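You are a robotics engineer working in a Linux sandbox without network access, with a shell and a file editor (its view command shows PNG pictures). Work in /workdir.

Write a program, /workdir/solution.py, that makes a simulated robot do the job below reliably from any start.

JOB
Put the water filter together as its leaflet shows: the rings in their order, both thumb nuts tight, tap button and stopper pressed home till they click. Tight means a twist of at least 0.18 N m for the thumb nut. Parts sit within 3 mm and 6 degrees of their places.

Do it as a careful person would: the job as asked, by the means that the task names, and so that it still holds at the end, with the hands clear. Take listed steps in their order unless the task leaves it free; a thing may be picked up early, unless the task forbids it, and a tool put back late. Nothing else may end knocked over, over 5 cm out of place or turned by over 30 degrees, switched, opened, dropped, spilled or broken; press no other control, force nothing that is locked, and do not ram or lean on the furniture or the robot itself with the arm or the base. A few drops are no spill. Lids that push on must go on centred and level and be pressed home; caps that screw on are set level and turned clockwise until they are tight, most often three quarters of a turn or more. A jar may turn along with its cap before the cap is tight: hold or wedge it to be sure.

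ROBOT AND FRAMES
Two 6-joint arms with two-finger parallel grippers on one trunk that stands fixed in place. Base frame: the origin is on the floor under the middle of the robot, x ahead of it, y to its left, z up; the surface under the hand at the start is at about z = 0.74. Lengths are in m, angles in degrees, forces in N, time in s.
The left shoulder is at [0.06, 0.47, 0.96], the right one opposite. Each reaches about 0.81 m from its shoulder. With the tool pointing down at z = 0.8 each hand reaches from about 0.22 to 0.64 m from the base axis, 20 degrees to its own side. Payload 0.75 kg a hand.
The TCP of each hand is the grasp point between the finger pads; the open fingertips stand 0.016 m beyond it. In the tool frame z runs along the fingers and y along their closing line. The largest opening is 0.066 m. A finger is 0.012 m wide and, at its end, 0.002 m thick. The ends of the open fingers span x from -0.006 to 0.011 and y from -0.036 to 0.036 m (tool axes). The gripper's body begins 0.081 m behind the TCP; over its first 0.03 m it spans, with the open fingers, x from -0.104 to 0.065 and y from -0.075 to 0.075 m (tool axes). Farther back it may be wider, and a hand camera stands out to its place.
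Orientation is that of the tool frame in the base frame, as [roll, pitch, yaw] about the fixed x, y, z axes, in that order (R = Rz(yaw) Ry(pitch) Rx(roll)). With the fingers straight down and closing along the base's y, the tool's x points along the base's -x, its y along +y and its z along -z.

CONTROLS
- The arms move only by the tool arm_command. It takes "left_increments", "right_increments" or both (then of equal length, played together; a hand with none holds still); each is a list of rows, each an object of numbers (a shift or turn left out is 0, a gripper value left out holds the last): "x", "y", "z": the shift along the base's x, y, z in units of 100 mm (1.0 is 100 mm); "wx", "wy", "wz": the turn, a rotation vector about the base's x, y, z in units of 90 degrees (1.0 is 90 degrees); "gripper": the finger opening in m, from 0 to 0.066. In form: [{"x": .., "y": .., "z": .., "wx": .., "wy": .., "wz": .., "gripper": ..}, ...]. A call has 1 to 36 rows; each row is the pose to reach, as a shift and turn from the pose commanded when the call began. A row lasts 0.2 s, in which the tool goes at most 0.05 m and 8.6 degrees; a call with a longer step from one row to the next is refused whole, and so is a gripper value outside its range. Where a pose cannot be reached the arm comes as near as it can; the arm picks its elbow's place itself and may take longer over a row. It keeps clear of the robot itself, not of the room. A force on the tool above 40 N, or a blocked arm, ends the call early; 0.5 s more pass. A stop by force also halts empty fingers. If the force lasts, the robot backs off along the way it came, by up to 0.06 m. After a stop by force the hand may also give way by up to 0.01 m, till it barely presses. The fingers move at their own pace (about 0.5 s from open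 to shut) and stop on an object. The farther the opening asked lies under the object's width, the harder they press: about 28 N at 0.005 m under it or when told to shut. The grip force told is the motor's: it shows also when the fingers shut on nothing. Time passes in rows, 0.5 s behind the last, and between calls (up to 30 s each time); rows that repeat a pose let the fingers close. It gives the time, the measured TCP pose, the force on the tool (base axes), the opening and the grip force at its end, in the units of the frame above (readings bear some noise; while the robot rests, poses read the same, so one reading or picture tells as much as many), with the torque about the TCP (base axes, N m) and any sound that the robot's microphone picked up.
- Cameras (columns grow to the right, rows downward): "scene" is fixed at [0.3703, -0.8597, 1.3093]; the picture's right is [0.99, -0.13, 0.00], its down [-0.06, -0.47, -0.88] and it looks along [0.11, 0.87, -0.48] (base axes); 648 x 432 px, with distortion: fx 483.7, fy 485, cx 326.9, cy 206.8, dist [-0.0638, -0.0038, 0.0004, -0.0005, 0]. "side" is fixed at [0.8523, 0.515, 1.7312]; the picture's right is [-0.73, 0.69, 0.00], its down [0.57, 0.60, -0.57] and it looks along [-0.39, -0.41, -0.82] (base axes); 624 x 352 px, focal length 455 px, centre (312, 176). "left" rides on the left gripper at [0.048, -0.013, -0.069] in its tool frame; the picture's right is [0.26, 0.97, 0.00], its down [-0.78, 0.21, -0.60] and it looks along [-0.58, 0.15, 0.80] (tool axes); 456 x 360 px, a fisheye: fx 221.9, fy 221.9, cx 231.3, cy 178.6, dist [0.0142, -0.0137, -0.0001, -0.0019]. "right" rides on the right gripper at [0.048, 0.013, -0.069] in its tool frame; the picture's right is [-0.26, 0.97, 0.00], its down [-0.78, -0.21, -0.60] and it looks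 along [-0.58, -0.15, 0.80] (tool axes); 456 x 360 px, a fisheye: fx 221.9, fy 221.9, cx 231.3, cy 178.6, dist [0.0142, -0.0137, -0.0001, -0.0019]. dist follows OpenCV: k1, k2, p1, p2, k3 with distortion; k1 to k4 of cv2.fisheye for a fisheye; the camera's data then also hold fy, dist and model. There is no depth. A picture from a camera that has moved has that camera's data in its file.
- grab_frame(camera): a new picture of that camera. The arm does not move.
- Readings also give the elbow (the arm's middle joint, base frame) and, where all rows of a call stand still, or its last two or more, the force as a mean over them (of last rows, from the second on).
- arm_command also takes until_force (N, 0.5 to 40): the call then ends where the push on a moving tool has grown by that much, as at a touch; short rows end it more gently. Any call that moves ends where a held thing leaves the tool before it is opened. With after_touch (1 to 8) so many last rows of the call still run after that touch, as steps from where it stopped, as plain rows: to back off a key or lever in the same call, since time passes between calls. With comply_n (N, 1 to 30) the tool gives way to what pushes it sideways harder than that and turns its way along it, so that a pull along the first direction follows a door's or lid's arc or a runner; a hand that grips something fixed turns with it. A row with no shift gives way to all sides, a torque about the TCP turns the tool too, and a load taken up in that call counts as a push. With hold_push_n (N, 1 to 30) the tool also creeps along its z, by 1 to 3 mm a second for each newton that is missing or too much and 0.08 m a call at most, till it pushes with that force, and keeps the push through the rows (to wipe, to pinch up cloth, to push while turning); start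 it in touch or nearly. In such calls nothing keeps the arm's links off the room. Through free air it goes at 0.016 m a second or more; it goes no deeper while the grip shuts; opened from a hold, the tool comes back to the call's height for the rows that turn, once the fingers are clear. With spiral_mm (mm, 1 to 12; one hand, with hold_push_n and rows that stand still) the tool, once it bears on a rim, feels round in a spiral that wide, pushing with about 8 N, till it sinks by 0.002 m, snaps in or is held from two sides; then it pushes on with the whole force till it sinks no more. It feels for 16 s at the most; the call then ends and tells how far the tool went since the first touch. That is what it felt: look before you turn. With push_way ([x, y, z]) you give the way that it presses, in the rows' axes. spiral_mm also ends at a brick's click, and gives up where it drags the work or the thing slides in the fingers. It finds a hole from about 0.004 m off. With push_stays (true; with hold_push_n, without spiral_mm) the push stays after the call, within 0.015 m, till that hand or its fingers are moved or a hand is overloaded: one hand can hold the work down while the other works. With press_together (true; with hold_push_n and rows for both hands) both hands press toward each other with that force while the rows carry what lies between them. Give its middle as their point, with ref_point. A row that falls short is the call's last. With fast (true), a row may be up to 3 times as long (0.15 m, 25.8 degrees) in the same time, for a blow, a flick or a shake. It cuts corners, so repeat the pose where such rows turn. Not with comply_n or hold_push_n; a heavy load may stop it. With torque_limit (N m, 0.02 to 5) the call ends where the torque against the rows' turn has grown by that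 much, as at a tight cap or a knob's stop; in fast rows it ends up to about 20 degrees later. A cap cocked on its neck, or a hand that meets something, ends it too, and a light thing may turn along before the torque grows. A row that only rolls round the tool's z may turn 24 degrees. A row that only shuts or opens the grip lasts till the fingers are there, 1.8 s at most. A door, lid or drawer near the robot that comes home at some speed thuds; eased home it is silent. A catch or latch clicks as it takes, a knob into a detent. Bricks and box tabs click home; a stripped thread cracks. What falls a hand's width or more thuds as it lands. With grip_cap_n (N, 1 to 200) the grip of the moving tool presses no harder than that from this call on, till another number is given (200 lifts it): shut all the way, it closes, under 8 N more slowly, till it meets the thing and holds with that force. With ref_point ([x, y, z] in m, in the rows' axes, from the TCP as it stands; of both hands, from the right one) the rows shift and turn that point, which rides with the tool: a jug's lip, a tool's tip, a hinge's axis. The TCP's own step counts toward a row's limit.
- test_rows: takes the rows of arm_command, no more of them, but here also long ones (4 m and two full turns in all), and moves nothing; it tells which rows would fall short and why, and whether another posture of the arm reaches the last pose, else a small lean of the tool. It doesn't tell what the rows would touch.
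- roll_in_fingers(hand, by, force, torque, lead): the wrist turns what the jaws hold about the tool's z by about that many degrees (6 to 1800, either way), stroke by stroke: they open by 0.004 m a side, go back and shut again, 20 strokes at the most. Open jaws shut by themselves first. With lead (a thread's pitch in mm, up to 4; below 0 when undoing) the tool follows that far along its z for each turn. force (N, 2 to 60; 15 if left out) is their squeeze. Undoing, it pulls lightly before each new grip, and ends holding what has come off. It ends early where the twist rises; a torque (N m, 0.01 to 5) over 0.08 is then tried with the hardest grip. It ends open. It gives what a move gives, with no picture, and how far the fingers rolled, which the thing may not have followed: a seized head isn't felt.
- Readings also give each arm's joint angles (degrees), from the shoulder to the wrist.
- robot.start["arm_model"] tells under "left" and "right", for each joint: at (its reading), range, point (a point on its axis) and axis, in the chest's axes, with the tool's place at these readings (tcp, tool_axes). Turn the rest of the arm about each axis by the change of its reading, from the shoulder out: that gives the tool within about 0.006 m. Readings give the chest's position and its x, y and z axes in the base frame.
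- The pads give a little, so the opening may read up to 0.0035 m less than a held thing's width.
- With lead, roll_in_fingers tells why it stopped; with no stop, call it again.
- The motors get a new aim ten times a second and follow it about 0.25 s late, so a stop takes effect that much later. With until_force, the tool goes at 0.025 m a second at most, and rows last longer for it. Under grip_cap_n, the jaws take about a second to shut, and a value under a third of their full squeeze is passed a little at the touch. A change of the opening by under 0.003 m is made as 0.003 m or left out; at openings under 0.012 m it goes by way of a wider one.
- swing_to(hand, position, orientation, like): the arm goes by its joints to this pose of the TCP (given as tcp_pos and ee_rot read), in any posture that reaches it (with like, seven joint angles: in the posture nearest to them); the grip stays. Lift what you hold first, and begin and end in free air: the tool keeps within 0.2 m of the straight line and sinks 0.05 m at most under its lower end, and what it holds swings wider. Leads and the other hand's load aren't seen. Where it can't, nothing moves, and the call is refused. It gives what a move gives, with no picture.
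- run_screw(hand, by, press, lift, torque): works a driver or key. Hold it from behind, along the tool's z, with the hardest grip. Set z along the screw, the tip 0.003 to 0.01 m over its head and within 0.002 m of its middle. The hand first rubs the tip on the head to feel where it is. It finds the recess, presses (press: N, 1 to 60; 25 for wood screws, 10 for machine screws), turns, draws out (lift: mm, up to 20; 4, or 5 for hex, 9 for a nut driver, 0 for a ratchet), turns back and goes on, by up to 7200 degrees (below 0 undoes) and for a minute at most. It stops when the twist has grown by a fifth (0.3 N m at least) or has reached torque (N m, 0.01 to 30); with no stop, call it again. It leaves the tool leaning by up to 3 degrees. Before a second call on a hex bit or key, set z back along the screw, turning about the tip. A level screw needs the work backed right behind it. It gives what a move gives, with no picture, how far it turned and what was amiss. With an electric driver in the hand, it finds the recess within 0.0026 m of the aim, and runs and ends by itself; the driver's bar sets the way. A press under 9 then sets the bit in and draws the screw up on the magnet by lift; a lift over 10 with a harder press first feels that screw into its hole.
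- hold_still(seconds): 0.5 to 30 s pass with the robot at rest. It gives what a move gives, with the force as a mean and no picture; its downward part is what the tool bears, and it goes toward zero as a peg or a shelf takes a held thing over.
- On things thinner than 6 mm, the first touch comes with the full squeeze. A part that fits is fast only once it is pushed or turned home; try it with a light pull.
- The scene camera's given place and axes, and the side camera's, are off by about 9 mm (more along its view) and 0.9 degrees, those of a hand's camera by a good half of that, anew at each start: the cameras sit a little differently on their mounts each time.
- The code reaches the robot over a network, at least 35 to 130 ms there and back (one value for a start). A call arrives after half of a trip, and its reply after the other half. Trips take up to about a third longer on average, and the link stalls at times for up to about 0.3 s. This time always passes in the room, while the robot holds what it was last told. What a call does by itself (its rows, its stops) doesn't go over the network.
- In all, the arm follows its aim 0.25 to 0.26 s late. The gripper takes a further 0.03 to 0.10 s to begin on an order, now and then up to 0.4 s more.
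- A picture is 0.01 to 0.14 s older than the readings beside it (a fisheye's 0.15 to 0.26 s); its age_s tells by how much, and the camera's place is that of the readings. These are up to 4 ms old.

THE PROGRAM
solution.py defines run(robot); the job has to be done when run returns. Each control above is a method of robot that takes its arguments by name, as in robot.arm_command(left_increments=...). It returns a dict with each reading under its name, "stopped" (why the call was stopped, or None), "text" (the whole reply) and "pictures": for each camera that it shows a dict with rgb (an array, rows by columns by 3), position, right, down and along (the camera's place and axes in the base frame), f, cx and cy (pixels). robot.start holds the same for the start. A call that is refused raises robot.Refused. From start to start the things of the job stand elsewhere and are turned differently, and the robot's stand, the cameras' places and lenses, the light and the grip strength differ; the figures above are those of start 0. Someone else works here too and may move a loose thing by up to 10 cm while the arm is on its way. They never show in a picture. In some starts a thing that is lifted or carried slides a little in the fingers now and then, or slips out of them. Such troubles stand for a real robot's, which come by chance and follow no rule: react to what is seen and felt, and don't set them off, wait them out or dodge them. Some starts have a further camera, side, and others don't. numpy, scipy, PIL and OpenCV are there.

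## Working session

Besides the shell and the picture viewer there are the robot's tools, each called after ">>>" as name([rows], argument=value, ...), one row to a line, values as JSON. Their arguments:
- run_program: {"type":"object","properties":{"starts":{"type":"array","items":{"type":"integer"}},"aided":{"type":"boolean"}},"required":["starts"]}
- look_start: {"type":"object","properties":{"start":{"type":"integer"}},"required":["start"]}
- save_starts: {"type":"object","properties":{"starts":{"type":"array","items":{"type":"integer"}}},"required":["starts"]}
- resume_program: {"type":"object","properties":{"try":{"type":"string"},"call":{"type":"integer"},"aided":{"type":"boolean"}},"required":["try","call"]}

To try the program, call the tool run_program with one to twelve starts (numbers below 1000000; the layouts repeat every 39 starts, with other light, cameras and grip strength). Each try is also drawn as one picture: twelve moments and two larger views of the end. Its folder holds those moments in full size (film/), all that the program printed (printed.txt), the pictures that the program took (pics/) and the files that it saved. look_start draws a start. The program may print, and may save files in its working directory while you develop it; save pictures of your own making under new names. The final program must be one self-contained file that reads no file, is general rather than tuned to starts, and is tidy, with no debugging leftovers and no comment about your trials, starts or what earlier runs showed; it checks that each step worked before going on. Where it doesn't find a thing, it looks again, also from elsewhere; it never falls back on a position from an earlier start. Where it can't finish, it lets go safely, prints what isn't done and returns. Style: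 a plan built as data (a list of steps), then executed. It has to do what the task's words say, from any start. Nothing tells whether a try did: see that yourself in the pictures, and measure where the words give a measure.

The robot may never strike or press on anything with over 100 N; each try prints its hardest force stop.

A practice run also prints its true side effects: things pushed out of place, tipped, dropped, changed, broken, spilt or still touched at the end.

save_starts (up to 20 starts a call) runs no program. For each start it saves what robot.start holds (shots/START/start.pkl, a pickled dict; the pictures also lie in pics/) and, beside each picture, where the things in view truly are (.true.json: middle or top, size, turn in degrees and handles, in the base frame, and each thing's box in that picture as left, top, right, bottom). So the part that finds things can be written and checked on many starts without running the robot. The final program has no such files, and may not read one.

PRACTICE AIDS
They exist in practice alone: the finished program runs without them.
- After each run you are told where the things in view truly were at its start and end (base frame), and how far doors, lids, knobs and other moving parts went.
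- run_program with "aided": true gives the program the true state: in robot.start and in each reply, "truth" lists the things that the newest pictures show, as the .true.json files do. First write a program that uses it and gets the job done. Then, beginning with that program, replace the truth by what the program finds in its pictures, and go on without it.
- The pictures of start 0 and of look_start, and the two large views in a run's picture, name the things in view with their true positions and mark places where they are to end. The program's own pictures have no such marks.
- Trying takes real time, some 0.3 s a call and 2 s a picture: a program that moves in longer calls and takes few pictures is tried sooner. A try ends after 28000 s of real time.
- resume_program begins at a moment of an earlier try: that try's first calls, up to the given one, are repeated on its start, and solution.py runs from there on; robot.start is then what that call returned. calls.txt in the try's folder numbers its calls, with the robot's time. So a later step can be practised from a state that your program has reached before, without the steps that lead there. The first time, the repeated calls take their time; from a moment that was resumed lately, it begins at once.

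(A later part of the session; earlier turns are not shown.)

```bash
cd /workdir && cat src/k_looking.py
```

```text
# ---------------------------------------------------------------- looking around

REST = np.radians([5, -28, 112, 0, 95, 5])
TOUR = np.radians([[25, -21, 116, -11, 84, 126], [22, -17, 114, -24, 102, -4], [14, 9, 85, -24, 81, -122],
                   [-6, 36, 47, -29, 92, -122], [-28, 21, 72, -27, 68, -79], [-68, 25, 60, 20, 77, -129],
                   [-56, 13, 74, -2, 97, -47], [-48, -3, 102, 14, 104, 25], [-68, 0, 98, 35, 91, 83],
                   [-36, 37, 43, 37, 100, 92], [-33, -25, 123, 34, 68, 74], [4, 20, 68, 8, 100, 25]])
MIRROR = {"left": np.ones(6), "right": np.array([-1, 1, 1, -1, 1, -1])}


class Looker:
    """Moves the arms through free air, one at a time, and keeps what is known of the room up to date."""

    def __init__(self, robot):
        self.arms = [Arm(robot, name) for name in HANDS]
        self.room = Room(self.arms)
        self.built, self.last_seen = {}, []

    @property
    def base(self):
        return self.built[BASE, 0]

    def loose(self, kind=None):
        return [thing for thing in self.room.around() if thing not in self.built.values() and kind in (None, thing.kind)]

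    def parked(self, arm):
        return abs(arm.angles - REST * MIRROR[arm.name]).max() < rad(5)

    def park(self, arm):
        if not self.parked(arm):
            arm.follow(self.room.route(arm, REST * MIRROR[arm.name], arm.opening))

    def travel(self, arm, posture, opening=None):
        if comfort(posture) < -LEEWAY:
            raise Trouble(f"the {arm.name} arm cannot reach that far")
        self.park(self.arms[arm is self.arms[0]])
        arm.follow(self.room.route(arm, posture, max(arm.opening, opening or 0)), opening)

    def rise(self, arm, least=0.02, way=UP):
        """Draws the hand straight back, at least so far and till it is in the clear."""
        heights = np.arange(0.005, 0.16, 0.005)
        postures = arm.calibration.angles(shifted(np.tile(arm.tool, (len(heights), 1, 1)), heights[:, None] * way))
        clear = (self.room.clearance(arm, postures, arm.opening, arm.held, leeway=arm.leeway) > 0.012) & (heights >= least)
        count = min(np.append(clear, True).argmax() + 1, np.append(comfort(postures) < -0.7 * arm.leeway, True).argmax())
        if count:
            arm.follow(postures[:count][::-2][::-1])

    def tour(self):
        """Views of the whole table, from both hands."""
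        views = []
        for arm in (arm for arm in self.arms if not arm.held):
            postures = TOUR * MIRROR[arm.name]
            for posture in postures[self.room.clearance(arm, postures, WIDE_OPEN) > 0.015] if self.room.things else postures:
                self.travel(arm, posture, WIDE_OPEN)
                views.append(arm.look())
        return views

    def look_at(self, point, distance, count=2, arms=None):
        """Views of a point from different sides."""
        views = []
        for _ in range(count):
            choices = [(*viewpoint(self.room, arm, point, distance, views), arm) for arm in arms or self.arms if not arm.held]
            _, posture, arm = min(choices, key=lambda choice: choice[0])
            if posture is not None:
                self.travel(arm, posture, WIDE_OPEN)
                views.append(arm.look())
        return views

    def survey(self):
        """Calibrates the arms and finds the things."""
        views, calibrations = self.tour(), [arm.calibration for arm in self.arms]
        for arm in calibrations:
            own = [view for view in views if view.calibration is arm]
            mount = mount_from_fingers([view.picture for view in own], arm.read_mount, own[-1].opening)
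            arm.expected[12:] = arm.errors[12:] = difference(arm.read_mount, mount)
        doubtful = take_stock(self.room, views)
        self.built[BASE, 0] = self.room.things[0]
        for arm in self.arms:
            views += self.look_at(carry(self.base.pose, [0.03, 0, 0.15]), 0.1, 4, [arm])
        adjust(views, self.room.things, (4, 3, 2, 2), cameras=True, calibrations=calibrations)
        if agreement(views, self.base, self.room.things) < 0.3:
            raise Trouble("the filter's base was not found")
        self.settle_doubts(doubtful)
        self.search(KINDS, views)

    def forget(self, thing):
        if thing in self.room.things:
            self.room.things.remove(thing)
            self.last_seen.append(thing.place)

    def forget_gone(self, views, things):
        """Forgets those of the things that near views show to be gone."""
        for thing in things:
            near = [view for view in best_views(views, thing.place, self.room.around(thing), 3)
                    if norm(view.camera()[:3, 3] - thing.place) < 0.33]
            if len(near) > 1 and agreement(near, thing, self.room.things) < 0.15:
                self.forget(thing)

    def find_lost(self):
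        if self.last_seen:
            self.search(KINDS)

    def inspect(self, thing):
        """Looks at a part from near by. Gives it as it truly lies, or None if it is not there."""
        views = self.look_at(thing.place + thing.kind.top * UP, 0.035 + thing.kind.radius)
        known = thing in self.room.things
        self.forget_gone(views, [other for other in self.loose() if known and other is not thing])
        self.room.things = [other for other in self.room.things if other is not thing]
        if thing.kind.colour:
            kinds = [kind for kind in KINDS if kind.colour == thing.kind.colour and self.room.lacks(kind)]
            score, found = recognise(self.room, views, kinds, thing.place, guess=thing)
        else:
            found = replace(thing, spread=LOOSE)
            score = refit(views, found, self.room.things)
        if score < (0.35 if known and norm(found.place - thing.place) < 0.0025 else 0.5):
            self.last_seen.append(thing.place)
            return None
        found.doubted = False
        self.room.things.append(found)
        return found

    def settle_doubts(self, guesses):
        for guess in guesses:
            if self.room.lacks(guess.kind) and self.room.gap_at(guess.place) > 0.004 and not self.inspect(guess):
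                self.last_seen.pop()

    def search(self, kinds, views=()):
        """Looks for lacking things of these kinds: round where they were last, where the view was poor, and all over."""
        views, places, self.last_seen = list(views), self.last_seen, []
        for look in ("near", "hidden", "all", "hidden"):
            if not any(self.room.lacks(kind) for kind in kinds):
                break
            if look == "near":
                new = [view for place in places for view in self.look_at(np.r_[place[:2], PART_HEIGHT], 0.17, 3)]
            elif look == "all":
                views, new = [], self.tour()
            else:
                new = [view for place in (hidden_places(self.room, views)[:4] if views else ())
                       for view in self.look_at(np.r_[place, PART_HEIGHT], 0.14)]
            if new:
                views += new
                self.forget_gone(views, self.loose())
                find_large(self.room, views)
                self.settle_doubts(find_small(self.room, views))

    def search_on_things(self, kind):
        """Looks for a small part that may have fallen on the base's plate, on the lid or into the tank."""
        for large in self.room.around():
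            if large.kind in DECKS and kind.colour and self.room.lacks(kind):
                level = self.room.level_at(large.place)
                overhead = Overhead(self.look_at(np.r_[large.place[:2], max(level, large.place[2]) + 0.04], 0.14, 3))
                places = overhead.peaks(overhead.patches(kind.colour, level - kind.bottom, 0.016), 0.2)
                for place in places[norm(places - large.place[:2], axis=1) < large.kind.radius][:3]:
                    if self.room.lacks(kind):
                        self.inspect(Thing(kind, lying(kind, place, UP, level)))

    def assembly(self, spread):
        """The base and what is built on it, as one thing."""
        places = carry(inverse(self.base.pose), [part.place for part in self.built.values()])
        tubes = [part.kind.tubes + [0, 0, z, z, x, y] for part, (x, y, z) in zip(self.built.values(), places)]
        return Thing(Kind("filter", None, 1e3 * np.vstack(tubes)), self.base.pose, spread)

    def apart_from_base(self):
        return [thing for thing in self.room.things if thing not in self.built.values()]

    def base_stands(self, view):
        """Whether a view shows the base where it is thought to be."""
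        seen = self.assembly(STANDING * [0.1, 0.1, 1, 1, 1, 0.2])
        return (refit([view], seen, self.apart_from_base(), (5, 3, 2, 2)) > 0.3
                and norm(carry(seen.pose - self.base.pose, RODS.tubes[:, [4, 5, 3]]), axis=1).max() < 0.002)

    def shift_base(self, new):
        change = new @ inverse(self.base.pose)
        for thing in self.built.values():
            thing.pose = change @ thing.pose

    def measure_base(self, views, guesses):
        """Moves the base to where the views show it, starting from guessed poses. Tells whether they do show it."""
        assembly = self.assembly(STANDING)
        trials = [replace(assembly, pose=guess) for guess in guesses]
        scores = [refit(views, trial, self.apart_from_base()) for trial in trials]
        if max(scores) > 0.33:
            self.shift_base(trials[np.argmax(scores)].pose)
        return max(scores) > 0.33

    def find_base_again(self):
        """Makes sure where the base stands, in case it has been moved."""
        def look_closely():
            views = self.look_at(carry(self.base.pose, [0.03, 0, 0.19]), 0.12, 5)
            return self.measure_base(views, [self.base.pose @ spun(angle) for angle in (0, 0.1, -0.1)])

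        if self.built and not look_closely():
            views = self.tour()
            found = find_base(views, Overhead(views)).pose
            if not (self.measure_base(views, [found, pose(found[:3, 3], self.base.pose[:3, :3])]) and look_closely()):
                raise Trouble("the filter's base is not where it was")
```

```bash
cd /workdir && cat src/h_grasps.py src/g_room.py src/j_plan.py
```

```text
# ---------------------------------------------------------------- choosing grasps

FINGERS_DOWN = np.diag([-1.0, 1.0, -1.0])
SPINS = np.array([spun(angle) for angle in np.radians(np.arange(0, 360, 12))])
HEADINGS = np.radians(np.arange(0, 360, 45))
HEADROOM, NUT_HEADROOM = 0.045, 0.035
STROKE_STEP = 4


def grasp_pose(kind, lean, rise=0.0, side=0, askew=0.0, spin=0.0):
    """The tool in a part's frame, leaning from its axis by so many degrees and closing across it, squarely or askew."""
    R = turn(rad(spin) * UP) @ turn([rad(askew), 0, 0]) @ turn([0, -rad(lean), 0]) @ FINGERS_DOWN
    height = kind.grip_height + rise * min(max(2 * math.cos(rad(lean)), -1), 1)
    return pose([0, side * kind.grip_radius, height] - R @ PINCH, R)


def square_grasps(kind):
    """The proper ways to hold a kind of part, and what each costs."""
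    choices = [(lean, rise, side) for lean in range(-174, 180, 6) for rise in (0, 0.002, 0.004)
               for side in ((-1, 1) if kind.grip_radius else (0,))]
    lean, rise, _ = np.array(choices).T
    return np.array([grasp_pose(kind, *choice) for choice in choices]), np.sin(np.radians(lean)) ** 2 + 3 * (rise / kind.top) ** 2 + 60 * rise + 0.7 * (lean < 0)


def gap_for(kind, narrow=False):
    return min(kind.width + (0.009 if narrow else 0.016), WIDE_OPEN)


def way_back(tools):
    """The steepest way out from between open fingers."""
    across = tools[..., :3, 1]
    way = UP - across * across[..., 2:]
    return way / norm(way, axis=-1, keepdims=True)


@dataclass
class Stop:
    """A pose where a part lies or is to go, what stands around, and how far above it the way has to be clear."""
    pose: np.ndarray
    things: list
    headroom: float = HEADROOM
    final: bool = False


@dataclass
class Move:
    """Which arm picks a part up, with which pose of the tool, how awkward that is, and where it takes the part."""
    arm: Arm
    tool: np.ndarray
    cost: float
    stop: Stop


def rate_tools(room, arm, tools, kind, stop, spare=0.0005):
    """A cost for each pose of the tool at a stop, infinite if it or the way up from it is out of reach or blocked."""
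    cost = np.where(tools[:, 2, 2] < -0.3, 0.0, np.inf)
    least = np.full(len(tools), 0.01)
    things = [*stop.things, Thing(kind, stop.pose)]
    ways = np.tile(UP, (len(tools), 1)) if stop.final else way_back(tools)
    for height in (0, stop.headroom, 0.4 * stop.headroom):
        index = np.flatnonzero(np.isfinite(cost))
        postures = arm.calibration.angles(shifted(tools[index], height * ways[index]))
        least[index] = np.minimum(least[index], room.clearance(arm, postures, gap_for(kind, stop.final), things=things, wary=True))
        cost[index] = np.where(least[index] > spare, np.maximum(cost[index], room.strain(postures)), np.inf)
    return cost + 3 * np.exp(-least.clip(spare) / 0.002)


def rate_grasps(room, grasps, kind, stop):
    """For each arm and grasp, the best pose of the tool round the part's axis at a stop, and its cost."""
    tools = (stop.pose @ SPINS)[None] @ grasps[:, None]
    costs = np.array([rate_tools(room, arm, tools.reshape(-1, 4, 4), kind, stop).reshape(tools.shape[:2]) for arm in room.arms])
    return tools[np.arange(len(grasps)), costs.argmin(2)], costs.min(2)


def awkward_grasps(room, kind, stop):
    """Grasps for a part in a tight spot, found by trying many and varying the best, and what each costs."""
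    dice = np.random.default_rng(0)
    low, high = np.array([[-200, 0, 0, -90, -20], [200, 0.007, 0, 90, 380]])
    choices = dice.uniform(low, high, (12000, 5))
    for scatter in ([6, 0.002, 0, 10, 10], [3, 0.001, 0, 5, 5], [2, 0.0005, 0, 3, 3], [0] * 5):
        grasps = np.array([grasp_pose(kind, *choice) for choice in choices])
        costs = 1 + 200 * choices[:, 1] + 3 * np.sin(np.radians(2 * choices[:, 3])) ** 2
        best = np.argsort(costs + np.min([rate_tools(room, arm, stop.pose @ grasps, kind, stop, -0.05) for arm in room.arms], axis=0))[:20]
        choices = np.vstack([choices[best], dice.normal(np.repeat(choices[best], 40, axis=0), scatter).clip(low, high)])
    return grasps[best], costs[best]


def ways_to_grip(room, kind, stop):
    """The grasps that take a part at a stop, square ones if there are good ones, with the tool's poses and the costs."""
    grasps, grasp_costs = square_grasps(kind)
    tools, costs = rate_grasps(room, grasps, kind, stop)
    if costs.min() > 3 and kind.radius < 0.03:
        grasps, grasp_costs = map(np.concatenate, zip((grasps, grasp_costs), awkward_grasps(room, kind, stop)))
        tools, costs = rate_grasps(room, grasps, kind, stop)
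    return grasps, tools, costs + grasp_costs


def within_reach(room, kind, stop):
    return np.isfinite(rate_grasps(room, square_grasps(kind)[0], kind, stop)[1]).sum() > 3


def free_places(room, kind, things, count=5):
    """Places on the board, far apart, with room for a part and for the fingers round it."""
    places = carry(room.board, [[x, y, 0] for x in np.linspace(-0.125, 0.125, 11) for y in np.linspace(-0.4, 0.4, 33)])
    gaps = np.min([norm(other.place[:2] - places[:, :2], axis=1) - other.kind.radius - 0.04 * (other.kind is BASE)
                   for other in things], axis=0) - kind.radius
    merit = np.where(gaps > 0.008, gaps.clip(max=0.045) - 0.1 * abs(places[:, 0] - 0.39) - 0.04 * abs(abs(places[:, 1]) - 0.18), -1)
    chosen = []
    while len(chosen) < count and merit.max() > -1:
        chosen.append(places[merit.argmax()])
        merit[norm(places - chosen[-1], axis=1) < 0.11] = -1
    return chosen


def plan_move(room, thing, goal):
    """The first move that takes a part towards its goal: right there, or to a place to regrasp it. None if there is none."""
    kind, others = thing.kind, room.around(thing)
    grasps, grasp_costs = square_grasps(kind)
    stops = [Stop(thing.pose, others), goal]
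    tools, costs = zip(*(rate_grasps(room, grasps, kind, stop) for stop in stops))
    sideways = [slanted(90, heading) for heading in HEADINGS if kind.radius < 0.03]
    for axes, enough in (([], 10), ([UP], 19), (sideways, np.inf)) if np.isfinite(costs[0]).any() else ():
        stops += [Stop(lying(kind, place, axis, BOARD), others) for axis in axes for place in free_places(room, kind, others)]
        costs = [*costs, *(rate_grasps(room, grasps, kind, stop)[1] for stop in stops[len(costs):])]
        moves = np.array(costs)[:, None] + np.array(costs) + grasp_costs
        to_go, towards = dijkstra(np.nan_to_num(moves.min((2, 3)) + 3, posinf=0), indices=1, return_predecessors=True)
        if to_go[0] < enough:
            arm, grasp = divmod(moves[0, towards[0]].argmin(), len(grasps))
            return Move(room.arms[arm], tools[0][arm, grasp], costs[0][arm, grasp], stops[towards[0]])
    return None


def plan_fetch(room, thing, places, others):
    """A move that takes a part to one of the places, gripped askew if need be. None if there is none."""
    kind, tilt = thing.kind, tilt_of(thing.pose)
    axes = [UP] if tilt < 60 else [-UP] if tilt > 150 else [slanted(90, heading) for heading in HEADINGS]
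    grasps, tools, costs = ways_to_grip(room, kind, Stop(thing.pose, room.around(thing)))
    few = np.argsort(costs.min(0))[:20]
    best, least = None, np.inf
    for rank, place in enumerate(places):
        for stop in (Stop(lying(kind, place, axis, BOARD), others) for axis in axes):
            totals = costs[:, few] + rate_grasps(room, grasps[few], kind, stop)[1] + 0.5 * rank
            if totals.min() < least:
                arm, grasp = divmod(totals.argmin(), len(few))
                best, least = Move(room.arms[arm], tools[arm, few[grasp]], costs[arm, few[grasp]], stop), totals.min()
    return best


def find_blocker(room, thing):
    """The thing that keeps the hand from a part most; of equal ones the smallest."""
    others = room.around(thing)
    near = sorted(others, key=lambda other: other.kind.distance(carry(inverse(other.pose), thing.place)))[:3]
    costs = [ways_to_grip(room, thing.kind, Stop(thing.pose, [other for other in others if other is not blocker]))[2].min()
             + 5 * blocker.kind.extent for blocker in near]
    return near[np.argmin(costs)]


def plan_stroke(room, nut):
    """The arm and the tool's poses for the longest clockwise turn that can be given to a nut, leaning little if it can be."""
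    best, most = None, 0.0
    upright = nut.pose @ np.array([spun(-angle) for angle in np.radians(np.arange(0, 720, STROKE_STEP))])
    for arm in room.arms:
        for lean in range(-60, 66, 6):
            tools = upright @ grasp_pose(NUT, lean, 0.001)
            postures = arm.calibration.angles(tools)
            clear = room.clearance(arm, postures[:len(tools) // 2], gap_for(NUT, True), things=room.around(nut)) > 0.002
            smooth = np.r_[True, np.nan_to_num(abs(np.diff(postures, axis=0)).max(1), nan=9) < rad(12)]
            for margin, worth in ((rad(9), 1.0), (rad(3), 0.6)):
                fine = np.tile(clear, 2) & smooth & (comfort(postures) > margin)
                first, end = max(np.flatnonzero(np.diff(np.r_[0, fine, 0])).reshape(-1, 2), key=np.ptp, default=(0, 0))
                middle = (first + end) // 2
                merit = worth * min(end - first, 60) / (1 + abs(lean) / 60 + 0.1 * (lean < 0) + 0.1 * room.strain(postures[[middle]])[0])
                if (end - first >= 10 and merit > most
                        and comfort(arm.calibration.angles(shifted(tools[middle], NUT_HEADROOM * UP))) > 0):
                    best, most = (arm, tools[max(first, middle - 30):min(end, middle + 30)]), merit
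    if best is None:
        raise Trouble("there is no room to turn the thumb nut")
    return best


# ---------------------------------------------------------------- choosing viewpoints

VIEW_POSES = np.array([pose(rotation=turn_onto(UP, slanted(lean, heading)) @ FINGERS_DOWN) @ spin for spin in SPINS[::3]
                       for lean in (0, 18, 36, 52) for heading in np.radians(np.arange(0, 360, 30 if lean else 360))])


def viewpoint(room, arm, point, distance, views=()):
    """The cost and the posture of the best look at a point, from about so far before the fingers and from a new side."""
    farther = np.repeat([1.0, 1.6, 2.6], len(VIEW_POSES))
    tools = np.tile(VIEW_POSES, (3, 1, 1))
    tools[:, :3, 3] = point - 0.012 * tools[:, :3, 0] - distance * farther[:, None] * tools[:, :3, 2]
    postures = arm.calibration.angles(tools)
    clear = room.clearance(arm, postures, WIDE_OPEN) > 0.014
    if not clear.any():
        return np.inf, None
    postures, eyes = postures[clear], (tools[clear] @ arm.calibration.mount())[:, :3, 3]
    ways = (eyes - point) / norm(eyes - point, axis=1, keepdims=True)
    cost = (room.strain(postures) + 0.2 * abs(postures - arm.angles).max(1) + 3 * np.log(farther[clear])
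            + ((np.arccos(ways[:, 2]) - rad(35)) / rad(25)) ** 2)
    for thing in room.around():
        for corner in carry(inverse(thing.pose), point + CORNERS):
            if 0.003 < thing.kind.distance(corner) < 0.25 and norm(thing.place - point) > 0.01:
                cost += 2 * (thing.kind.depth(corner, carry(inverse(thing.pose), eyes)) > 0)
    for view in views:
        cost += 5 * np.exp(-(np.arccos((ways @ unit(view.camera()[:3, 3] - point)).clip(-1, 1)) / rad(40)) ** 2)
    return cost.min(), postures[cost.argmin()]


# ---------------------------------------------------------------- keeping clear

BOARD_SIZE = np.array([0.165, 0.44])
PLATFORM_FRONT, PLATFORM_TOP = 0.17, 0.833
FRONT_OF_TABLE, BACK_OF_TABLE, LEAFLET_TOP = 0.2, 0.58, 0.98


def finger_balls():
    """Points on one finger (y outward from its pad), each with the room it should keep."""
    balls = []
    for z in (16, 9, 1, -8, -18, -30, -42, -56, -70, -84):
        back = 16 - z
        xs = np.linspace(-1.9 - 0.36 * back, 29 if z < -45 else 7.8 + 0.205 * back, 2 + (back > 10) + (back > 40))
        balls += [(x, y, z, 0.05 * back) for x in xs for y in (0.1 * back, min(1.9 + 0.43 * back, 27))]
    return 1e-3 * np.array(balls)


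FINGER_BALLS = finger_balls()
HAND_BALLS = 1e-3 * np.array(
    [(x, y, z, 4) for x in (-20, 20) for y in (-73, -45, 45, 73) for z in (-80, -98)]
    + [(0, y, -92, 16) for y in (-58, -30, 0, 30, 58)]
    + [(x, y, z, size) for y in (-9, 9) for x, z, size in ((51, -79, 14), (32, -92, 13), (-92, -119, 24))]
    + [(-60, 0, -121, 19), (-38, 0, -119, 18), (0, 0, -120, 31), (0, 0, -160, 37), (0, 0, -200, 40)])


def gripper_balls(opening):
    finger = FINGER_BALLS + [0, opening / 2, 0, 0]
    return np.vstack([finger, finger * [1, -1, 1, 1], HAND_BALLS])


def arm_balls(calibration, postures, opening, load=None):
    """Centres [posture, ball, axis] and radii of balls that cover the forearm, the gripper and what it holds."""
    frames = calibration.frames(postures)
    balls = gripper_balls(opening)
    if load is not None:
        rim = carry(load.pose, load.kind.rims[::6, :3])
        balls = np.vstack([balls, np.column_stack([rim, np.full(len(rim), 0.002)])])
    forearm = np.outer([0, 0.06, 0.12, 0.18, 0.24], UP)
    return (np.concatenate([carry(frames[-1], balls[:, :3]), carry(frames[2], forearm)], axis=1),
            np.r_[balls[:, 3], 0.05, 0.04, 0.035, 0.035, 0.04])


def box_distance(excess):
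    """Distance from a box, given how far points lie beyond it along each axis."""
    return norm(excess.clip(0), axis=-1) + excess.max(-1).clip(max=0)


def detours(start, goal):
    """Ways for the joints from start to goal, by their corners: straight, raised from the shoulder, then at random."""
    lifts, dice = np.outer([0, 5, 10, 16, 24, 34], [0, -rad(1), 0, 0, 0, 0]), np.random.default_rng(0)
    for up, down in sorted(np.ndindex(6, 6), key=sum):
        yield [start] + [start + lifts[up]] * bool(up) + [goal + lifts[down]] * bool(down) + [goal]
    for scatter in np.radians(np.linspace(3, 25, 400)):
        corners = dice.normal([start, (start + goal) / 2, goal] + dice.choice(lifts, 3), scatter)
        if comfort(corners).min() > 0:
            yield [start, *corners, goal]


class Room:
    """What stands around: the table, the board, the parts and the robot."""

    def __init__(self, arms):
        self.arms, self.things = arms, []
        self.board = self.backdrop = None
        self.whim, self.balked = np.zeros(6), []

    def beyond_board(self, points):
        """How far points lie outside the board, along each of its axes."""
        return abs(carry(inverse(self.board), points)) - np.r_[BOARD_SIZE, (BOARD - TABLE) / 2]

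    def ground_distance(self, points):
        if self.board is None:
            return points[..., 2] - BOARD - BASE.top
        return np.minimum(points[..., 2] - TABLE, box_distance(self.beyond_board(points)))

    def level_at(self, place, inset=0.0):
        """The height of what bears a small part at a place: the base's plate, the lid, the board (so far in) or the table."""
        decks = [thing.place[2] + DECKS[thing.kind] for thing in self.around()
                 if thing.kind in DECKS and norm(thing.place[:2] - place[:2]) < thing.kind.radius]
        return max(decks, default=BOARD if self.beyond_board(np.r_[place[:2], BOARD])[:2].max() < -inset else TABLE)

    def lacks(self, kind):
        return sum(thing.kind is kind and not thing.doubted for thing in self.things) < kind.count

    def around(self, thing=None):
        """The other things that stand in the room."""
        return [other for other in self.things if other is not thing and not other.holder]

    def gap_at(self, place):
        """How far a place on the table lies outside the nearest thing's circle."""
        return min([norm(thing.place[:2] - place[:2]) - thing.kind.radius for thing in self.around()], default=1.0)

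    def misfit(self, thing):
        """From 0 up, how unlikely a thing's pose is: floating over what bears it, sunk in that, toppling, or another's own."""
        points, tilt = carry(thing.pose, thing.kind.rims[:, :3]), tilt_of(thing.pose)
        gap = min([other.kind.distance(carry(inverse(other.pose), points)).min() for other in self.around(thing)], default=1.0)
        propped = gap < 0.005 or abs(self.beyond_board(thing.place)[:2].max()) < thing.kind.extent
        toppling = not propped and (3 < tilt < 50 or 128 < tilt < 177)
        taken = any(norm(other.place - thing.place) < 0.008 and abs(other.kind.radius - thing.kind.radius) < 0.004
                    for other in self.around(thing))
        return 15 * max(abs(min(gap, self.ground_distance(points).min())) - 0.002, 0.0) + 0.25 * toppling + taken

    def strain(self, postures):
        """A cost for postures near the joints' ends, with the wrist far turned, or like one in which an attempt went wrong.

        The whim lets a new attempt differ from the last."""
        shunned = sum(3 * np.exp(-(norm(postures - posture, axis=1) / rad(25)) ** 2) for posture in self.balked)
        return 3 * np.exp(-comfort(postures).clip(0) / rad(8)) + np.nan_to_num(
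            0.15 * (postures[:, 3] ** 2 + postures[:, 5] ** 2) + 1.5 * np.sin(postures @ self.whim) ** 2 + shunned)

    def clearance(self, arm, postures, opening, load=None, things=None, leeway=0.0, wary=False):
        """For each posture the least room that the arm and its load keep, at most 0.03.

        If wary, only half of the room counts that is left behind the fingers."""
        room = np.full(len(postures), -1.0)
        allowed = np.flatnonzero(comfort(postures) > -leeway)
        for first in range(0, len(allowed), 500):
            index = allowed[first:first + 500]
            points, radii = arm_balls(arm.calibration, postures[index], opening, load)
            gaps = np.minimum(self.ground_distance(points), self.fixture_distance(arm, points)) - radii
            for thing in self.around() if things is None else things:
                near = norm(points - thing.place, axis=-1) < thing.kind.extent + radii + 0.03
                distance = thing.kind.distance(carry(inverse(thing.pose), points[near]))
                gaps[near] = np.minimum(gaps[near], distance - np.broadcast_to(radii, near.shape)[near])
            room[index] = np.minimum(gaps, gaps / (1 + wary * (radii > 0.003))).min(1).clip(max=0.03)
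        return room

    def fixture_distance(self, arm, points):
        """Distance from the robot's platform, the arm's own foot and whatever stands behind the board."""
        shoulder = arm.calibration.shoulder[:3, 3]
        distance = np.minimum(box_distance(points[..., ::2] - [PLATFORM_FRONT, PLATFORM_TOP]), box_distance(np.stack(
            [norm(points[..., :2] - shoulder[:2], axis=-1) - 0.103, points[..., 2] - shoulder[2] - 0.04], -1))) - 0.01
        far = points[..., 0] > BACK_OF_TABLE - 0.06
        if self.backdrop is not None and far.any():
            sideways = self.backdrop.query(points[far][:, :2], distance_upper_bound=0.08)[0].clip(max=1)
            distance[far] = np.minimum(distance[far], np.hypot(sideways, (points[far][:, 2] - LEAFLET_TOP).clip(0)))
        return distance

    def route(self, arm, goal, opening):
        """Postures on a clear way to the goal."""
        first, last = self.clearance(arm, np.array([arm.angles, goal]), opening, arm.held, leeway=np.inf)
        best, most = None, -np.inf
        for count, corners in enumerate(detours(arm.angles, goal)):
            path = joint_path(corners, 0.012, 4)
            room = self.clearance(arm, path, opening, arm.held, leeway=arm.leeway)
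            gain = 0.002 * np.arange(len(path)) - 0.001
            wanted = np.minimum(first + gain, last + gain[::-1]).clip(max=0.02)
            if np.all(room > wanted.clip(max=0.004) - 0.001) and (room - wanted).min() > most:
                best, most = corners, (room - wanted).min()
            if most >= (0 if count < 36 else -0.008):
                break
        if best is None:
            raise Trouble(f"there is no clear way for the {arm.name} arm")
        return joint_path(best)


# ---------------------------------------------------------------- the plan


@dataclass(frozen=True)
class Step:
    """What to do with a part, and where its middle then lies on its support (mm).

    A fitted part drops so many mm to its place and slides the last of these, starting at most so many degrees askew.
    A pressed part may get so many N."""
    action: str
    kind: Kind
    place: tuple
    drop: float = 0.0
    slide: float = 0.0
    askew: float = 2.5
    force: float = 0.0
    support: Kind = BASE

    @property
    def slot(self):
        return self.kind, self.place[1]

    def __str__(self):
        return f"{self.action} a {self.kind.name}" if self.kind.count > 1 else f"{self.action} the {self.kind.name}"


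def on_both_rods(action, kind, height, *details):
    return [Step(action, kind, (0, y, height), *details) for y in (39, -39)]


PLAN = [
    Step("fit", BUTTON, (116.1, 0, 71.5), 46, 12.5),
    Step("press", BUTTON, (116.1, 0, 70), force=16),
    *on_both_rods("fit", SEAT, 137.9, 119, 86),
    *on_both_rods("fit", MINERAL, 151.4, 110, 77),
    *on_both_rods("fit", CARBON, 169.4, 92, 59),
    *on_both_rods("fit", SAND, 187.4, 74, 41),
    *on_both_rods("fit", CANDLE, 173.4, 95, 54, 0.9),
    *on_both_rods("fit", NUT, 219, 41, 8),
    *on_both_rods("tighten", NUT, 212),
    Step("fit", TANK, (0, 0, 185.9), 110, 9.5),
    Step("fit", LID, (0, 0, 61.6), 42, 9, support=TANK),
    Step("fit", STOPPER, (0, 0, 21), 43, 10, support=LID),
    Step("press", STOPPER, (0, 0, 19), force=40, support=LID),
]
```

```bash
cd /workdir && cat src/f_arm.py src/d_shapes.py; cat exp/log.py; cat mk.sh ed.py
```

```text
# ---------------------------------------------------------------- moving an arm

WIDE_OPEN, LIGHT_PUSH = 0.066, 3.0
# The joints are springs with dry friction that grows with their load.
LINK_WEIGHTS = (16.0, 10.0, 4.0)
SAG = np.radians([0.0, 0.205, 0.18, 0.55, 0.45, 0.0])
GIVE = np.radians([0.44, 0.205, 0.18, 0.9, 0.8, 2.8])
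STICTION = np.radians([0.26, 0.11, 0.11, 0.1, 0.08, 0.27])
DRAG = np.radians([0.0, 0.1, 0.1, 0.0, 0.0, 0.0])


class Trouble(Exception):
    """A step did not work out."""


class Stopped(Trouble):
    """A move ended early."""


def sag_and_friction(angles, push=(0.0, 0.0, 0.0)):
    """How far a command has to lead each joint to bear the arm and a push at the tool, and how much more to move it."""
    *frames, tool = joint_frames(angles)
    ends = [T[:3, 3] for T in (frames[1], frames[2], frames[4], tool)]
    levers = [weight * (end - start) for weight, start, end in zip(LINK_WEIGHTS, ends, ends[1:])]
    weight = np.array([T[:3, axis] @ np.cross(sum(levers[first:], np.zeros(3)), UP)
                       for T, axis, first in zip(frames, JOINT_AXES, (0, 0, 1, 2, 2, 3))])
    load = np.dot(push, jacobian(angles)[:3])
    return SAG * weight + GIVE * load, STICTION + DRAG * abs(weight + load)


def straight_path(start, goal, step, turn_step=5.0):
    """Evenly spaced poses on the line from start (left out) to goal."""
    shift, vector = goal[:3, 3] - start[:3, 3], turn_vector(goal[:3, :3] @ start[:3, :3].T)
    count = max(1, math.ceil(norm(shift) / step), math.ceil(deg(norm(vector)) / turn_step))
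    return np.array([pose(start[:3, 3] + part * shift, turn(part * vector) @ start[:3, :3])
                     for part in np.arange(1, count + 1) / count])


def joint_path(postures, step=0.03, turn_step=6.5):
    """Postures along the joints' straight way through the given ones (the first left out), a row apart."""
    path = []
    for start, end in zip(postures, postures[1:]):
        tools = joint_frames(np.linspace(start, end, 9))[-1]
        shift = norm(np.diff(tools[:, :3, 3], axis=0), axis=1).max()
        swing = Rotation.from_matrix(tools[1:, :3, :3] @ np.swapaxes(tools[:-1, :3, :3], 1, 2)).magnitude().max()
        count = math.ceil(max(8 * shift / step, deg(8 * swing) / turn_step, deg(abs(end - start).max()) / 10, 1e-3))
        path.extend(np.linspace(start, end, count + 1)[1:])


class Arm:
    """One arm, moved in true poses. It keeps track of its command (the aim) and of how far that leads each joint."""

    def __init__(self, robot, name):
        self.robot, self.name = robot, name
        start = robot.start
        shoulder = np.add(start["chest position"], start["arm_model"][name]["point"][1])
        mount = inverse(self.read_pose(start)) @ Picture(start["pictures"][name]).read_pose
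        self.calibration = Calibration(shoulder, mount)
        self.held, self.clicked = None, False
        self.note(start)
        self.take_aim_at_rest()

    def take_aim_at_rest(self):
        """Takes the aim to be the one that holds the arm where it is."""
        self.lead = sag_and_friction(self.angles)[0]
        self.aim, self.aim_checks = self.calibration.read_tool(self.angles + self.lead), 0

    def read_pose(self, reply):
        rotation = Rotation.from_euler("xyz", reply[self.name + "_ee_rot"], degrees=True)
        return pose(reply[self.name + "_tcp_pos"], rotation.as_matrix())

    def note(self, reply):
        self.reply = reply
        self.angles = self.calibration.read_angles(self.read_pose(reply))
        self.opening = reply[self.name + "_opening"]
        self.clicked |= "snap" in str(reply.get("heard"))

    @property
    def tool(self):
        return self.calibration.tool(self.angles)

    @property
    def leeway(self):
        """How far a move may go into barred postures: at least as far as the arm is in them now."""
        return max(LEEWAY, rad(1) - comfort(self.angles))

    @property
    def holds(self):
        """Whether the fingers are still kept apart by the part that they took."""
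        return self.opening > 0.7 * self.held.kind.width - 0.0028

    def row(self, aim, grip):
        shift, vector = aim[:3, 3] - self.aim[:3, 3], turn_vector(aim[:3, :3] @ self.aim[:3, :3].T)
        row = dict(zip(("x", "y", "z", "wx", "wy", "wz"), np.r_[shift / 0.1, vector / rad(90)].round(6).tolist()))
        return row if grip is None else {**row, "gripper": float(np.clip(grip, 0, WIDE_OPEN))}

    def send(self, aims, grip=None, **options):
        """Plays aims as rows."""
        path = np.vstack([straight_path(start, end, 0.045, 8.5) for start, end in zip([self.aim, *aims], aims)])
        for batch in np.array_split(path, math.ceil(len(path) / 36)):
            self.note(self.robot.arm_command(**{self.name + "_increments": [self.row(aim, grip) for aim in batch]}, **options))
            self.aim = batch[-1]
            if self.reply["stopped"]:
                self.take_aim_at_rest()
                raise Stopped(f"the {self.name} arm was stopped: {self.reply['stopped']}")

    def follow(self, postures, grip=None, push=(0.0, 0.0, 0.0), checks=2, **options):
        """Goes through the postures, leading each joint by its sag and friction.

        In free air the aim is checked at the end, and a miss is made up for."""
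        if comfort(postures).min() < -self.leeway:
            raise Trouble(f"the {self.name} arm cannot go that way")
        last, run = self.angles, np.zeros(6)
        for batch in np.array_split(postures, math.ceil(len(postures) / 28)):
            aims = []
            for posture in batch:
                sag, friction = sag_and_friction(posture, push)
                self.lead = (self.lead + 12 * (posture - last)).clip(sag - friction, sag + friction)
                run = np.where(run * (posture - last) < 0, 0, run) + posture - last
                aims.append(self.calibration.read_tool(posture + self.lead))
                last = posture
            self.send(aims + aims[-1:] * 2, grip, **options)
        if checks and self.check_aim(last + self.lead, abs(run) > rad(1.5)) > 0.003:
            self.follow(postures[-1:], checks=checks - 1)

    def check_aim(self, aimed, sliding):
        """Corrects the aim as it is believed to stand, by where the joints have come to rest. Tells by how much."""
        sag, friction = sag_and_friction(self.angles)
        lead = np.where(sliding, self.lead, (aimed - self.angles).clip(sag - friction, sag + friction))
        step = difference(self.aim, self.calibration.read_tool(self.angles + lead))
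        self.aim_checks = 1 if norm(step[:3]) > 0.006 else min(self.aim_checks + 1, 4)
        self.aim = nudged(self.aim, step / self.aim_checks)
        return norm(step[:3]) / self.aim_checks

    def go_straight(self, goal, step=0.015, **options):
        self.follow(self.calibration.angles(straight_path(self.tool, goal, step)), **options)

    def creep(self, aim, rows, way=-UP):
        """Creeps along a way for so many rows, pushing lightly. Tells how far it went."""
        before, start = self.angles, self.tool
        self.send([aim] * rows, hold_push_n=LIGHT_PUSH, push_way=way.tolist())
        went = (self.tool - start)[:3, 3] @ way
        sag, friction = sag_and_friction(self.angles, LIGHT_PUSH * way * (rows > 2 and went < 0.008))
        self.lead = (self.lead + 12 * (self.angles - before)).clip(sag - friction, sag + friction)
        crept = (self.calibration.read_tool(self.angles + self.lead) - self.aim)[:3, 3] @ way
        self.aim, self.aim_checks = shifted(self.aim, crept * way), 1
        return went

    def close_in(self, goal, point, way=-UP):
        """Creeps the last stretch to a goal while the wrist, which sticks least, steers a point of the tool.

        Tells how far short of the goal it has been held up."""
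        high, low = shifted(goal, -0.03 * way), shifted(goal, -0.02 * way)
        self.follow(self.calibration.angles(np.vstack([straight_path(self.tool, high, 0.01), straight_path(high, low, 0.004)])))
        self.send([turned_about(self.aim, self.calibration.shoulder[:3, 3], -self.lead[0] * UP)])
        self.lead[0], progress, across = 0.0, [1.0], np.eye(3) - np.outer(way, way)
        while True:
            miss = carry(goal, point) - carry(self.tool, point)
            if miss @ way < 0.001 or sum(progress[-4:]) < 0.001 or len(progress) > 40:
                return miss @ way
            steering = np.linalg.pinv(-across @ skew(self.tool[:3, :3] @ (point + WRIST_TO_TCP * UP)), 0.4)
            vector = 0.8 * steering @ miss * (norm(across @ miss) > 4e-4)
            aim = turned_about(self.aim, carry(self.aim, -WRIST_TO_TCP * UP), vector)
            progress.append(self.creep(aim, 1 if miss @ way < 0.007 else 2, way))

    def lower(self, height):
        """Creeps down till the tool is at a height or comes to rest on something. Tells how far above that height it is."""
        for _ in range(12):
            left = self.tool[2, 3] - height
            if left < 0.001 or self.creep(self.aim, 8 if left > 0.012 else 5) < 0.0012:
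                break
        return self.tool[2, 3] - height

    def relax(self):
        """Takes back any push, so that the tool stays where it is when the fingers open."""
        self.lead = sag_and_friction(self.angles)[0]
        self.send([self.calibration.read_tool(self.angles + self.lead)] * 2)

        self.send([self.aim] * 3, opening)

    def look(self):
        picture = Picture(self.robot.grab_frame(camera=self.name)["pictures"][self.name])
        return View(picture, self.calibration, self.angles, self.opening)


# ---------------------------------------------------------------- shapes

TABLE, BOARD = 0.740, 0.752


class Kind:
    """A sort of part, made of upright tubes: inner and outer radius, bottom, top, x, y (mm).

    The grip is given by its width, its height and its distance from the axis. Clearness is how well its edges show."""

    def __init__(self, name, colour, tubes, grip=(0, 0, 0), glass=(), count=2, two_faced=False, clearness=1.0):
        self.name, self.colour, self.count, self.two_faced, self.clearness = name, colour, count, two_faced, clearness
        self.solids = 1e-3 * np.array([list(tube) + [0] * (6 - len(tube)) for tube in [*tubes, *glass]], float)
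        self.tubes = self.solids[:len(tubes)]
        self.width, self.grip_height, self.grip_radius = 1e-3 * np.array(grip)
        self.radius = self.tubes[:, 1].max()
        self.bottom, self.top = self.tubes[:, 2].min(), self.tubes[:, 3].max()
        self.extent = math.hypot(self.radius, max(self.top, -self.bottom))
        self.rims = self._rims()

    def _rims(self):
        """Points along all circular edges: place, tangent, outward direction, spacing."""
        rows = []
        for inner, outer, low, high, x, y in self.tubes:
            for radius, outward in ((outer, 1), (inner, -1)) if inner else ((outer, 1),):
                count = int(np.clip(radius / 0.0005, 12, 96))
                angle = (np.arange(count) + 0.5) * 2 * math.pi / count
                spoke = np.column_stack([np.cos(angle), np.sin(angle), np.zeros(count)])
                for z, upward in ((low, -1), (high, 1)):
                    rows.append(np.column_stack([radius * spoke + [x, y, z], np.cross(UP, spoke),
                                                 outward * spoke + upward * UP,
                                                 np.full(count, radius * 2 * math.pi / count)]))
        rows = np.vstack(rows)
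        beside = 2e-4 * rows[:, 6:9] * [1, 1, -1]
        return rows[np.minimum(self.distance(rows[:, :3] + beside, self.tubes), self.distance(rows[:, :3] - beside, self.tubes)) > 0]

    def edges(self, eye):
        """The rims and the side outlines that can be seen from the eye, in the same form."""
        rows = [self.rims]
        for _, outer, low, high, x, y in self.tubes:
            distance, count = math.hypot(eye[0] - x, eye[1] - y), min(int((high - low) / 0.003), 24)
            for side in (-1, 1) if distance > outer and count else ():
                angle = math.atan2(eye[1] - y, eye[0] - x) + side * math.acos(outer / distance)
                c, s, step = math.cos(angle), math.sin(angle), (high - low) / count
                rows.append(np.array([[x + outer * c, y + outer * s, low + (i + 0.5) * step, 0, 0, 1, c, s, 0, step]
                                      for i in range(count)]))
        rows = np.vstack(rows)
        return rows[self.depth(eye, rows[:, :3] + 3e-4 * rows[:, 6:9]) < 1e-5]

    def depth(self, eye, points, beyond=0.0):
        """How far the lines from the eye to the points, and so much beyond, run inside the body."""
        inner, outer, low, high = self.tubes.T[:4]
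        way = points - eye
        length = norm(way, axis=1, keepdims=True)
        way = way / length + 1e-12
        first, second = (low - eye[2]) / way[:, 2:], (high - eye[2]) / way[:, 2:]
        enter, leave = np.minimum(first, second).clip(0), np.minimum(np.maximum(first, second), length + beyond)
        offset = eye[:2] - self.tubes[:, 4:]
        flat = (way[:, :2] ** 2).sum(1, keepdims=True)
        nearest = -(way[:, :2] @ offset.T) / flat
        total = 0.0
        for radius, sign in ((outer, 1), (inner, -1)):
            half = np.sqrt((nearest ** 2 - ((offset ** 2).sum(1) - radius ** 2) / flat).clip(0))
            total = total + sign * (np.minimum(leave, nearest + half) - np.maximum(enter, nearest - half)).clip(0)
        return total.sum(1)

    def distance(self, points, tubes=None):
        """Distance of points from the body; negative inside."""
        inner, outer, low, high, x, y = (self.solids if tubes is None else tubes).T
        radius, z = np.hypot(points[..., :1] - x, points[..., 1:2] - y), points[..., 2:]
        across, along = np.maximum(radius - outer, np.where(inner > 0, inner - radius, -1)), np.maximum(low - z, z - high)
        return (np.hypot(across.clip(0), along.clip(0)) + np.maximum(across, along).clip(max=0)).min(-1)


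RODS = Kind("rods", None, [(0, 3.8, 133.4, 219.2, 0, 39), (0, 3.8, 133.4, 219.2, 0, -39)])
TAP = Kind("tap", None, [(0, 11, 39, 62.4, 116.1), (0, 3.3, 62.4, 75, 116.1)])
BASE = Kind("base", None, [(0, 87.7, 0, 38), (0, 85, 38, 123.4), (0, 88.1, 123.4, 133.4), (76, 78.7, 133.4, 142.8),
                           *1e3 * RODS.tubes, *1e3 * TAP.tubes], glass=[(0, 13, 22, 60, 100)], count=1)
BUTTON = Kind("tap button", "red", [(3.8, 13.4, -8.5, 3), (0, 13.4, 3, 7), (0, 12.2, 7, 9)], grip=(26, 0, 0), count=1)
SEAT = Kind("rubber seat", "blue", [(5.9, 28, -4.5, 4.5)], grip=(56, 2, 0), two_faced=True)
MINERAL = Kind("mineral ring", "red", [(5.8, 20, -9, 9)], grip=(40, 0, 0), two_faced=True)
CARBON = Kind("carbon ring", "black", [(5.8, 19.9, -9, 9)], grip=(40, 0, 0), two_faced=True)
SAND = Kind("sand ring", "yellow", [(5.7, 20, -9, 9)], grip=(40, 0, 0), two_faced=True)
CANDLE = Kind("ceramic candle", "white", [(22, 26.7, -31.3, 29.1), (4.1, 23.6, 25, 31)], grip=(54, 14, 0), clearness=0.65)
NUT = Kind("thumb nut", "blue", [(3.9, 9, -8, -4), (3.9, 14.3, -4, 8)], grip=(29, 1, 0))
TANK = Kind("upper tank", None, [(81.7, 86.4, -52.5, -42), (82, 86.4, 40, 52)], grip=(5, 36, 84),
            glass=[(82, 86, -42, 40)], count=1, two_faced=True)
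LID = Kind("tank lid", None, [(0, 79, -17, -8), (0, 88.2, -8, -5), (14.5, 18.5, -5, 17)], grip=(37, 6, 0), count=1)
STOPPER = Kind("filler stopper", "blue", [(0, 12.4, -12.5, -2.6), (0, 19, -2.6, 11), (0, 17.6, 11, 12.5)], grip=(38, 6, 0), count=1, clearness=0.9)
RINGS = (MINERAL, CARBON, SAND)
KINDS = (BASE, BUTTON, SEAT, MINERAL, CARBON, SAND, CANDLE, NUT, TANK, LID, STOPPER)
# The large things, each with the height at which a small part that falls on it comes to lie.
DECKS = {BASE: 0.1334, TANK: TANK.bottom, LID: -0.005}


def lying(kind, place, axis, ground):
    """The pose of a part at a place, with its axis along a direction and its lowest point on the ground."""
    rotation = turn_onto(UP, axis)
    return pose([*place[:2], ground - (kind.rims[:, :3] @ rotation[2]).min()], rotation)




# ======== development trace
import pickle, time, functools, traceback, sys
np.set_printoptions(suppress=True,linewidth=200)
def say(*a): open('out.txt','a').write('  '*DEPTH[0]+' '.join(str(np.round(x,2)) if isinstance(x,(np.ndarray,float)) else str(x) for x in a)+'\n')
DEPTH=[0]; SNAPS=[]; G={}
class Logged:
    def __init__(s,r): s.r=r; s.start=r.start; s.Refused=r.Refused; s.log=[('start',{},dict(r.start))]; s.time=0; s.truth=[]; G['robot']=s
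    def __getattr__(s,n):
        def f(**k):
            r=getattr(s.r,n)(**k); d=dict(r); d.pop('text',None)
            if d.get('pictures'): d['pictures']={c:{**p,'rgb':cv2.imencode('.png',np.asarray(p['rgb'],np.uint8))[1]} for c,p in d['pictures'].items()}
            s.log.append((n,k,d)); s.time=r.get('time',s.time)
            if n=='grab_frame': s.truth=r.get('truth') or []
            if r.get('heard') or r.get('stopped'): say('!!',len(s.log)-1,r.get('heard'),r.get('stopped'))
            return r
        return f
    def done(s): pickle.dump(s.log,open('log.pkl','wb')); pickle.dump(SNAPS,open('snaps.pkl','wb'))
def brief(x):
    if isinstance(x,Thing): return f"{x.kind.name}{(x.place*1e3).round(1).tolist()}t{tilt_of(x.pose):.0f}"
    if isinstance(x,Arm): return x.name
    if isinstance(x,Move): return f"{x.arm.name} lean{180-tilt_of(x.tool):.0f} c{x.cost:.1f} ->{'FINAL' if x.stop.final else (x.stop.pose[:3,3].round(2).tolist(),round(tilt_of(x.stop.pose)))}"
    if isinstance(x,Step): return f"{x} {x.place[1]}"
    if isinstance(x,(float,np.floating)): return f"{x:.4g}"
    if isinstance(x,tuple): return ' '.join(map(brief,x))
    if isinstance(x,Kind): return x.name
    return ''
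def snap(name,args):
    w=G.get('w')
    if w: SNAPS.append(dict(name=name,call=len(G['robot'].log),args=[brief(a) for a in args],errors=[a.calibration.errors.copy() for a in w.arms],board=w.room.board,backdrop=None,
        things=[(t.kind.name,t.pose.copy(),[a.calibration for a in w.arms].index(t.holder) if t.holder else None,t in w.built.values()) for t in w.room.things],
        thing=[(a.kind.name,a.pose.copy()) for a in args if isinstance(a,Thing)]))
def traced(f,name,head=True,after=None):
    @functools.wraps(f)
    def g(*a,**k):
        snap(name,a); t=time.process_time()
        if head: say(f"{name} [{len(G['robot'].log)} {G['robot'].time:.0f}s]",' '.join(filter(None,map(brief,a))))
        DEPTH[0]+=head
        try: r=f(*a,**k)
        except Exception as e:
            if not getattr(e,'told',0): say('XX',name,type(e).__name__,e); e.told=1
            raise
        finally: DEPTH[0]-=head
        if not head or after: say(f"={name}",brief(r),after(r,*a) if after else '',f'cpu{time.process_time()-t:.0f}' if time.process_time()-t>3 else '')
        return r
    return g
def true_near(name,p):
    c=[o for o in G['robot'].truth if o['name']==name and 'centre' in o]
    o=min(c,key=lambda o:norm(np.array(o['centre'])-p),default=None)
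    return f"true{((np.array(o['centre'])-p)*1e3).round(1).tolist()}t{o['tilt']}" if o else ''
for n in ('survey','search','draw_base','fetch','prepare','fit','press','tighten','recover','pick','set_down','find_base_again','line_up'): setattr(Assembler,n,traced(getattr(Assembler,n),n))
Assembler.inspect=traced(Assembler.inspect,'inspect',False,lambda r,w,t:('from '+brief(t)+' '+true_near(t.kind.name,(r or t).place)))
Assembler.check=traced(Assembler.check,'check',False,lambda r,w,s,p,v:f"{len(v)} miss{((p.place-w.goal(s,[]).pose[:3,3])*1e3).round(1)} a{G['a']:.2f} "+true_near(p.kind.name,p.place))
Assembler.see_in_hand=traced(Assembler.see_in_hand,'see_in_hand',False,lambda r,w,a,v:f"{(a.held.place*1e3).round(1)} ax{np.degrees(np.arcsin(a.held.axis[:2])).round(1)} a{agreement([v],a.held):.2f} op{a.opening*1e3:.1f}")
Assembler.base_stands=traced(Assembler.base_stands,'base_stands',False,lambda r,w,v:f"{r} a{G['a']:.2f}")
Assembler.measure_base=traced(Assembler.measure_base,'measure_base',False,lambda r,w,v,g:f"{r} {(w.base.place[:2]*1e3).round(1)} {deg(math.atan2(w.base.pose[1,0],w.base.pose[0,0])):.1f} a{G['a']:.2f}")
Arm.close_in=traced(Arm.close_in,'close_in',False,lambda r,a,g,p,*w:f"aside{((carry(a.tool,p)-carry(g,p))[:2]*1e3).round(1)}")
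Arm.lower=traced(Arm.lower,'lower',False)
plan_move=traced(plan_move,'plan_move',False); plan_fetch=traced(plan_fetch,'plan_fetch',False); find_blocker=traced(find_blocker,'find_blocker',False)
plan_stroke=traced(plan_stroke,'plan_stroke',False,lambda r,*a:f"{len(r[1])*4}deg lean{180-tilt_of(r[1][0]):.0f}")
_rec=recognise
def recognise(*a,**k):
    r=_rec(*a,**k)
    if k.get('guess'): say('rec',brief(r))
    return r
_agr=agreement
def agreement(*a,**k): G['a']=_agr(*a,**k); return G['a']
_run=run; _init=Assembler.__init__
def _i(s,r): _init(s,r); G['w']=s
Assembler.__init__=_i
def run(robot):
    robot=Logged(robot)
    try: _run(robot)
    except Exception: say(traceback.format_exc()); print('CRASH')
    finally: say('cpu',time.process_time()); robot.done()
def true_of(name,p):
    c=[o for o in G['robot'].truth if o['name']==name and 'centre' in o]
    o=min(c,key=lambda o:norm(np.array(o['centre'])-p),default=None)
    return f"true{o['centre']} yaw{o['yaw']}" if o else ''
def _st(r,w,a,n,c):
    m=[x[2] for x in G['robot'].log[-4:] if x[0]=='arm_command' and 'torque_limit' in x[1]][-1]
    return f"{r[0]}/{c} {(n.place*1e3).round(1)} a{G['a']:.2f} off{((carry(a.tool,PINCH)-n.place)*1e3).round(1)} M{m[a.name+'_moment'][2]} "+true_of('thumb nut',n.place)
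Assembler.stroke=traced(Assembler.stroke,'stroke',False,_st)
#!/bin/bash
cd /workdir; cat src/*.py exp/log.py "$@" > solution.py; python -m py_compile solution.py
def sub(p,a,b,end=None):
    p='/workdir/src/'+[f for f in __import__('os').listdir('/workdir/src') if f[0]==p][0] if len(p)==1 else p
    s=open(p).read()
    if end is not None:
        assert s.count(a)==1,(p,a,s.count(a)); i=s.index(a); j=s.index(end,i+1) if end else len(s); s=s[:i]+b+s[j:]
    else:
        assert s.count(a)==1,(p,a,s.count(a)); s=s.replace(a,b)
    open(p,'w').write(s)
```

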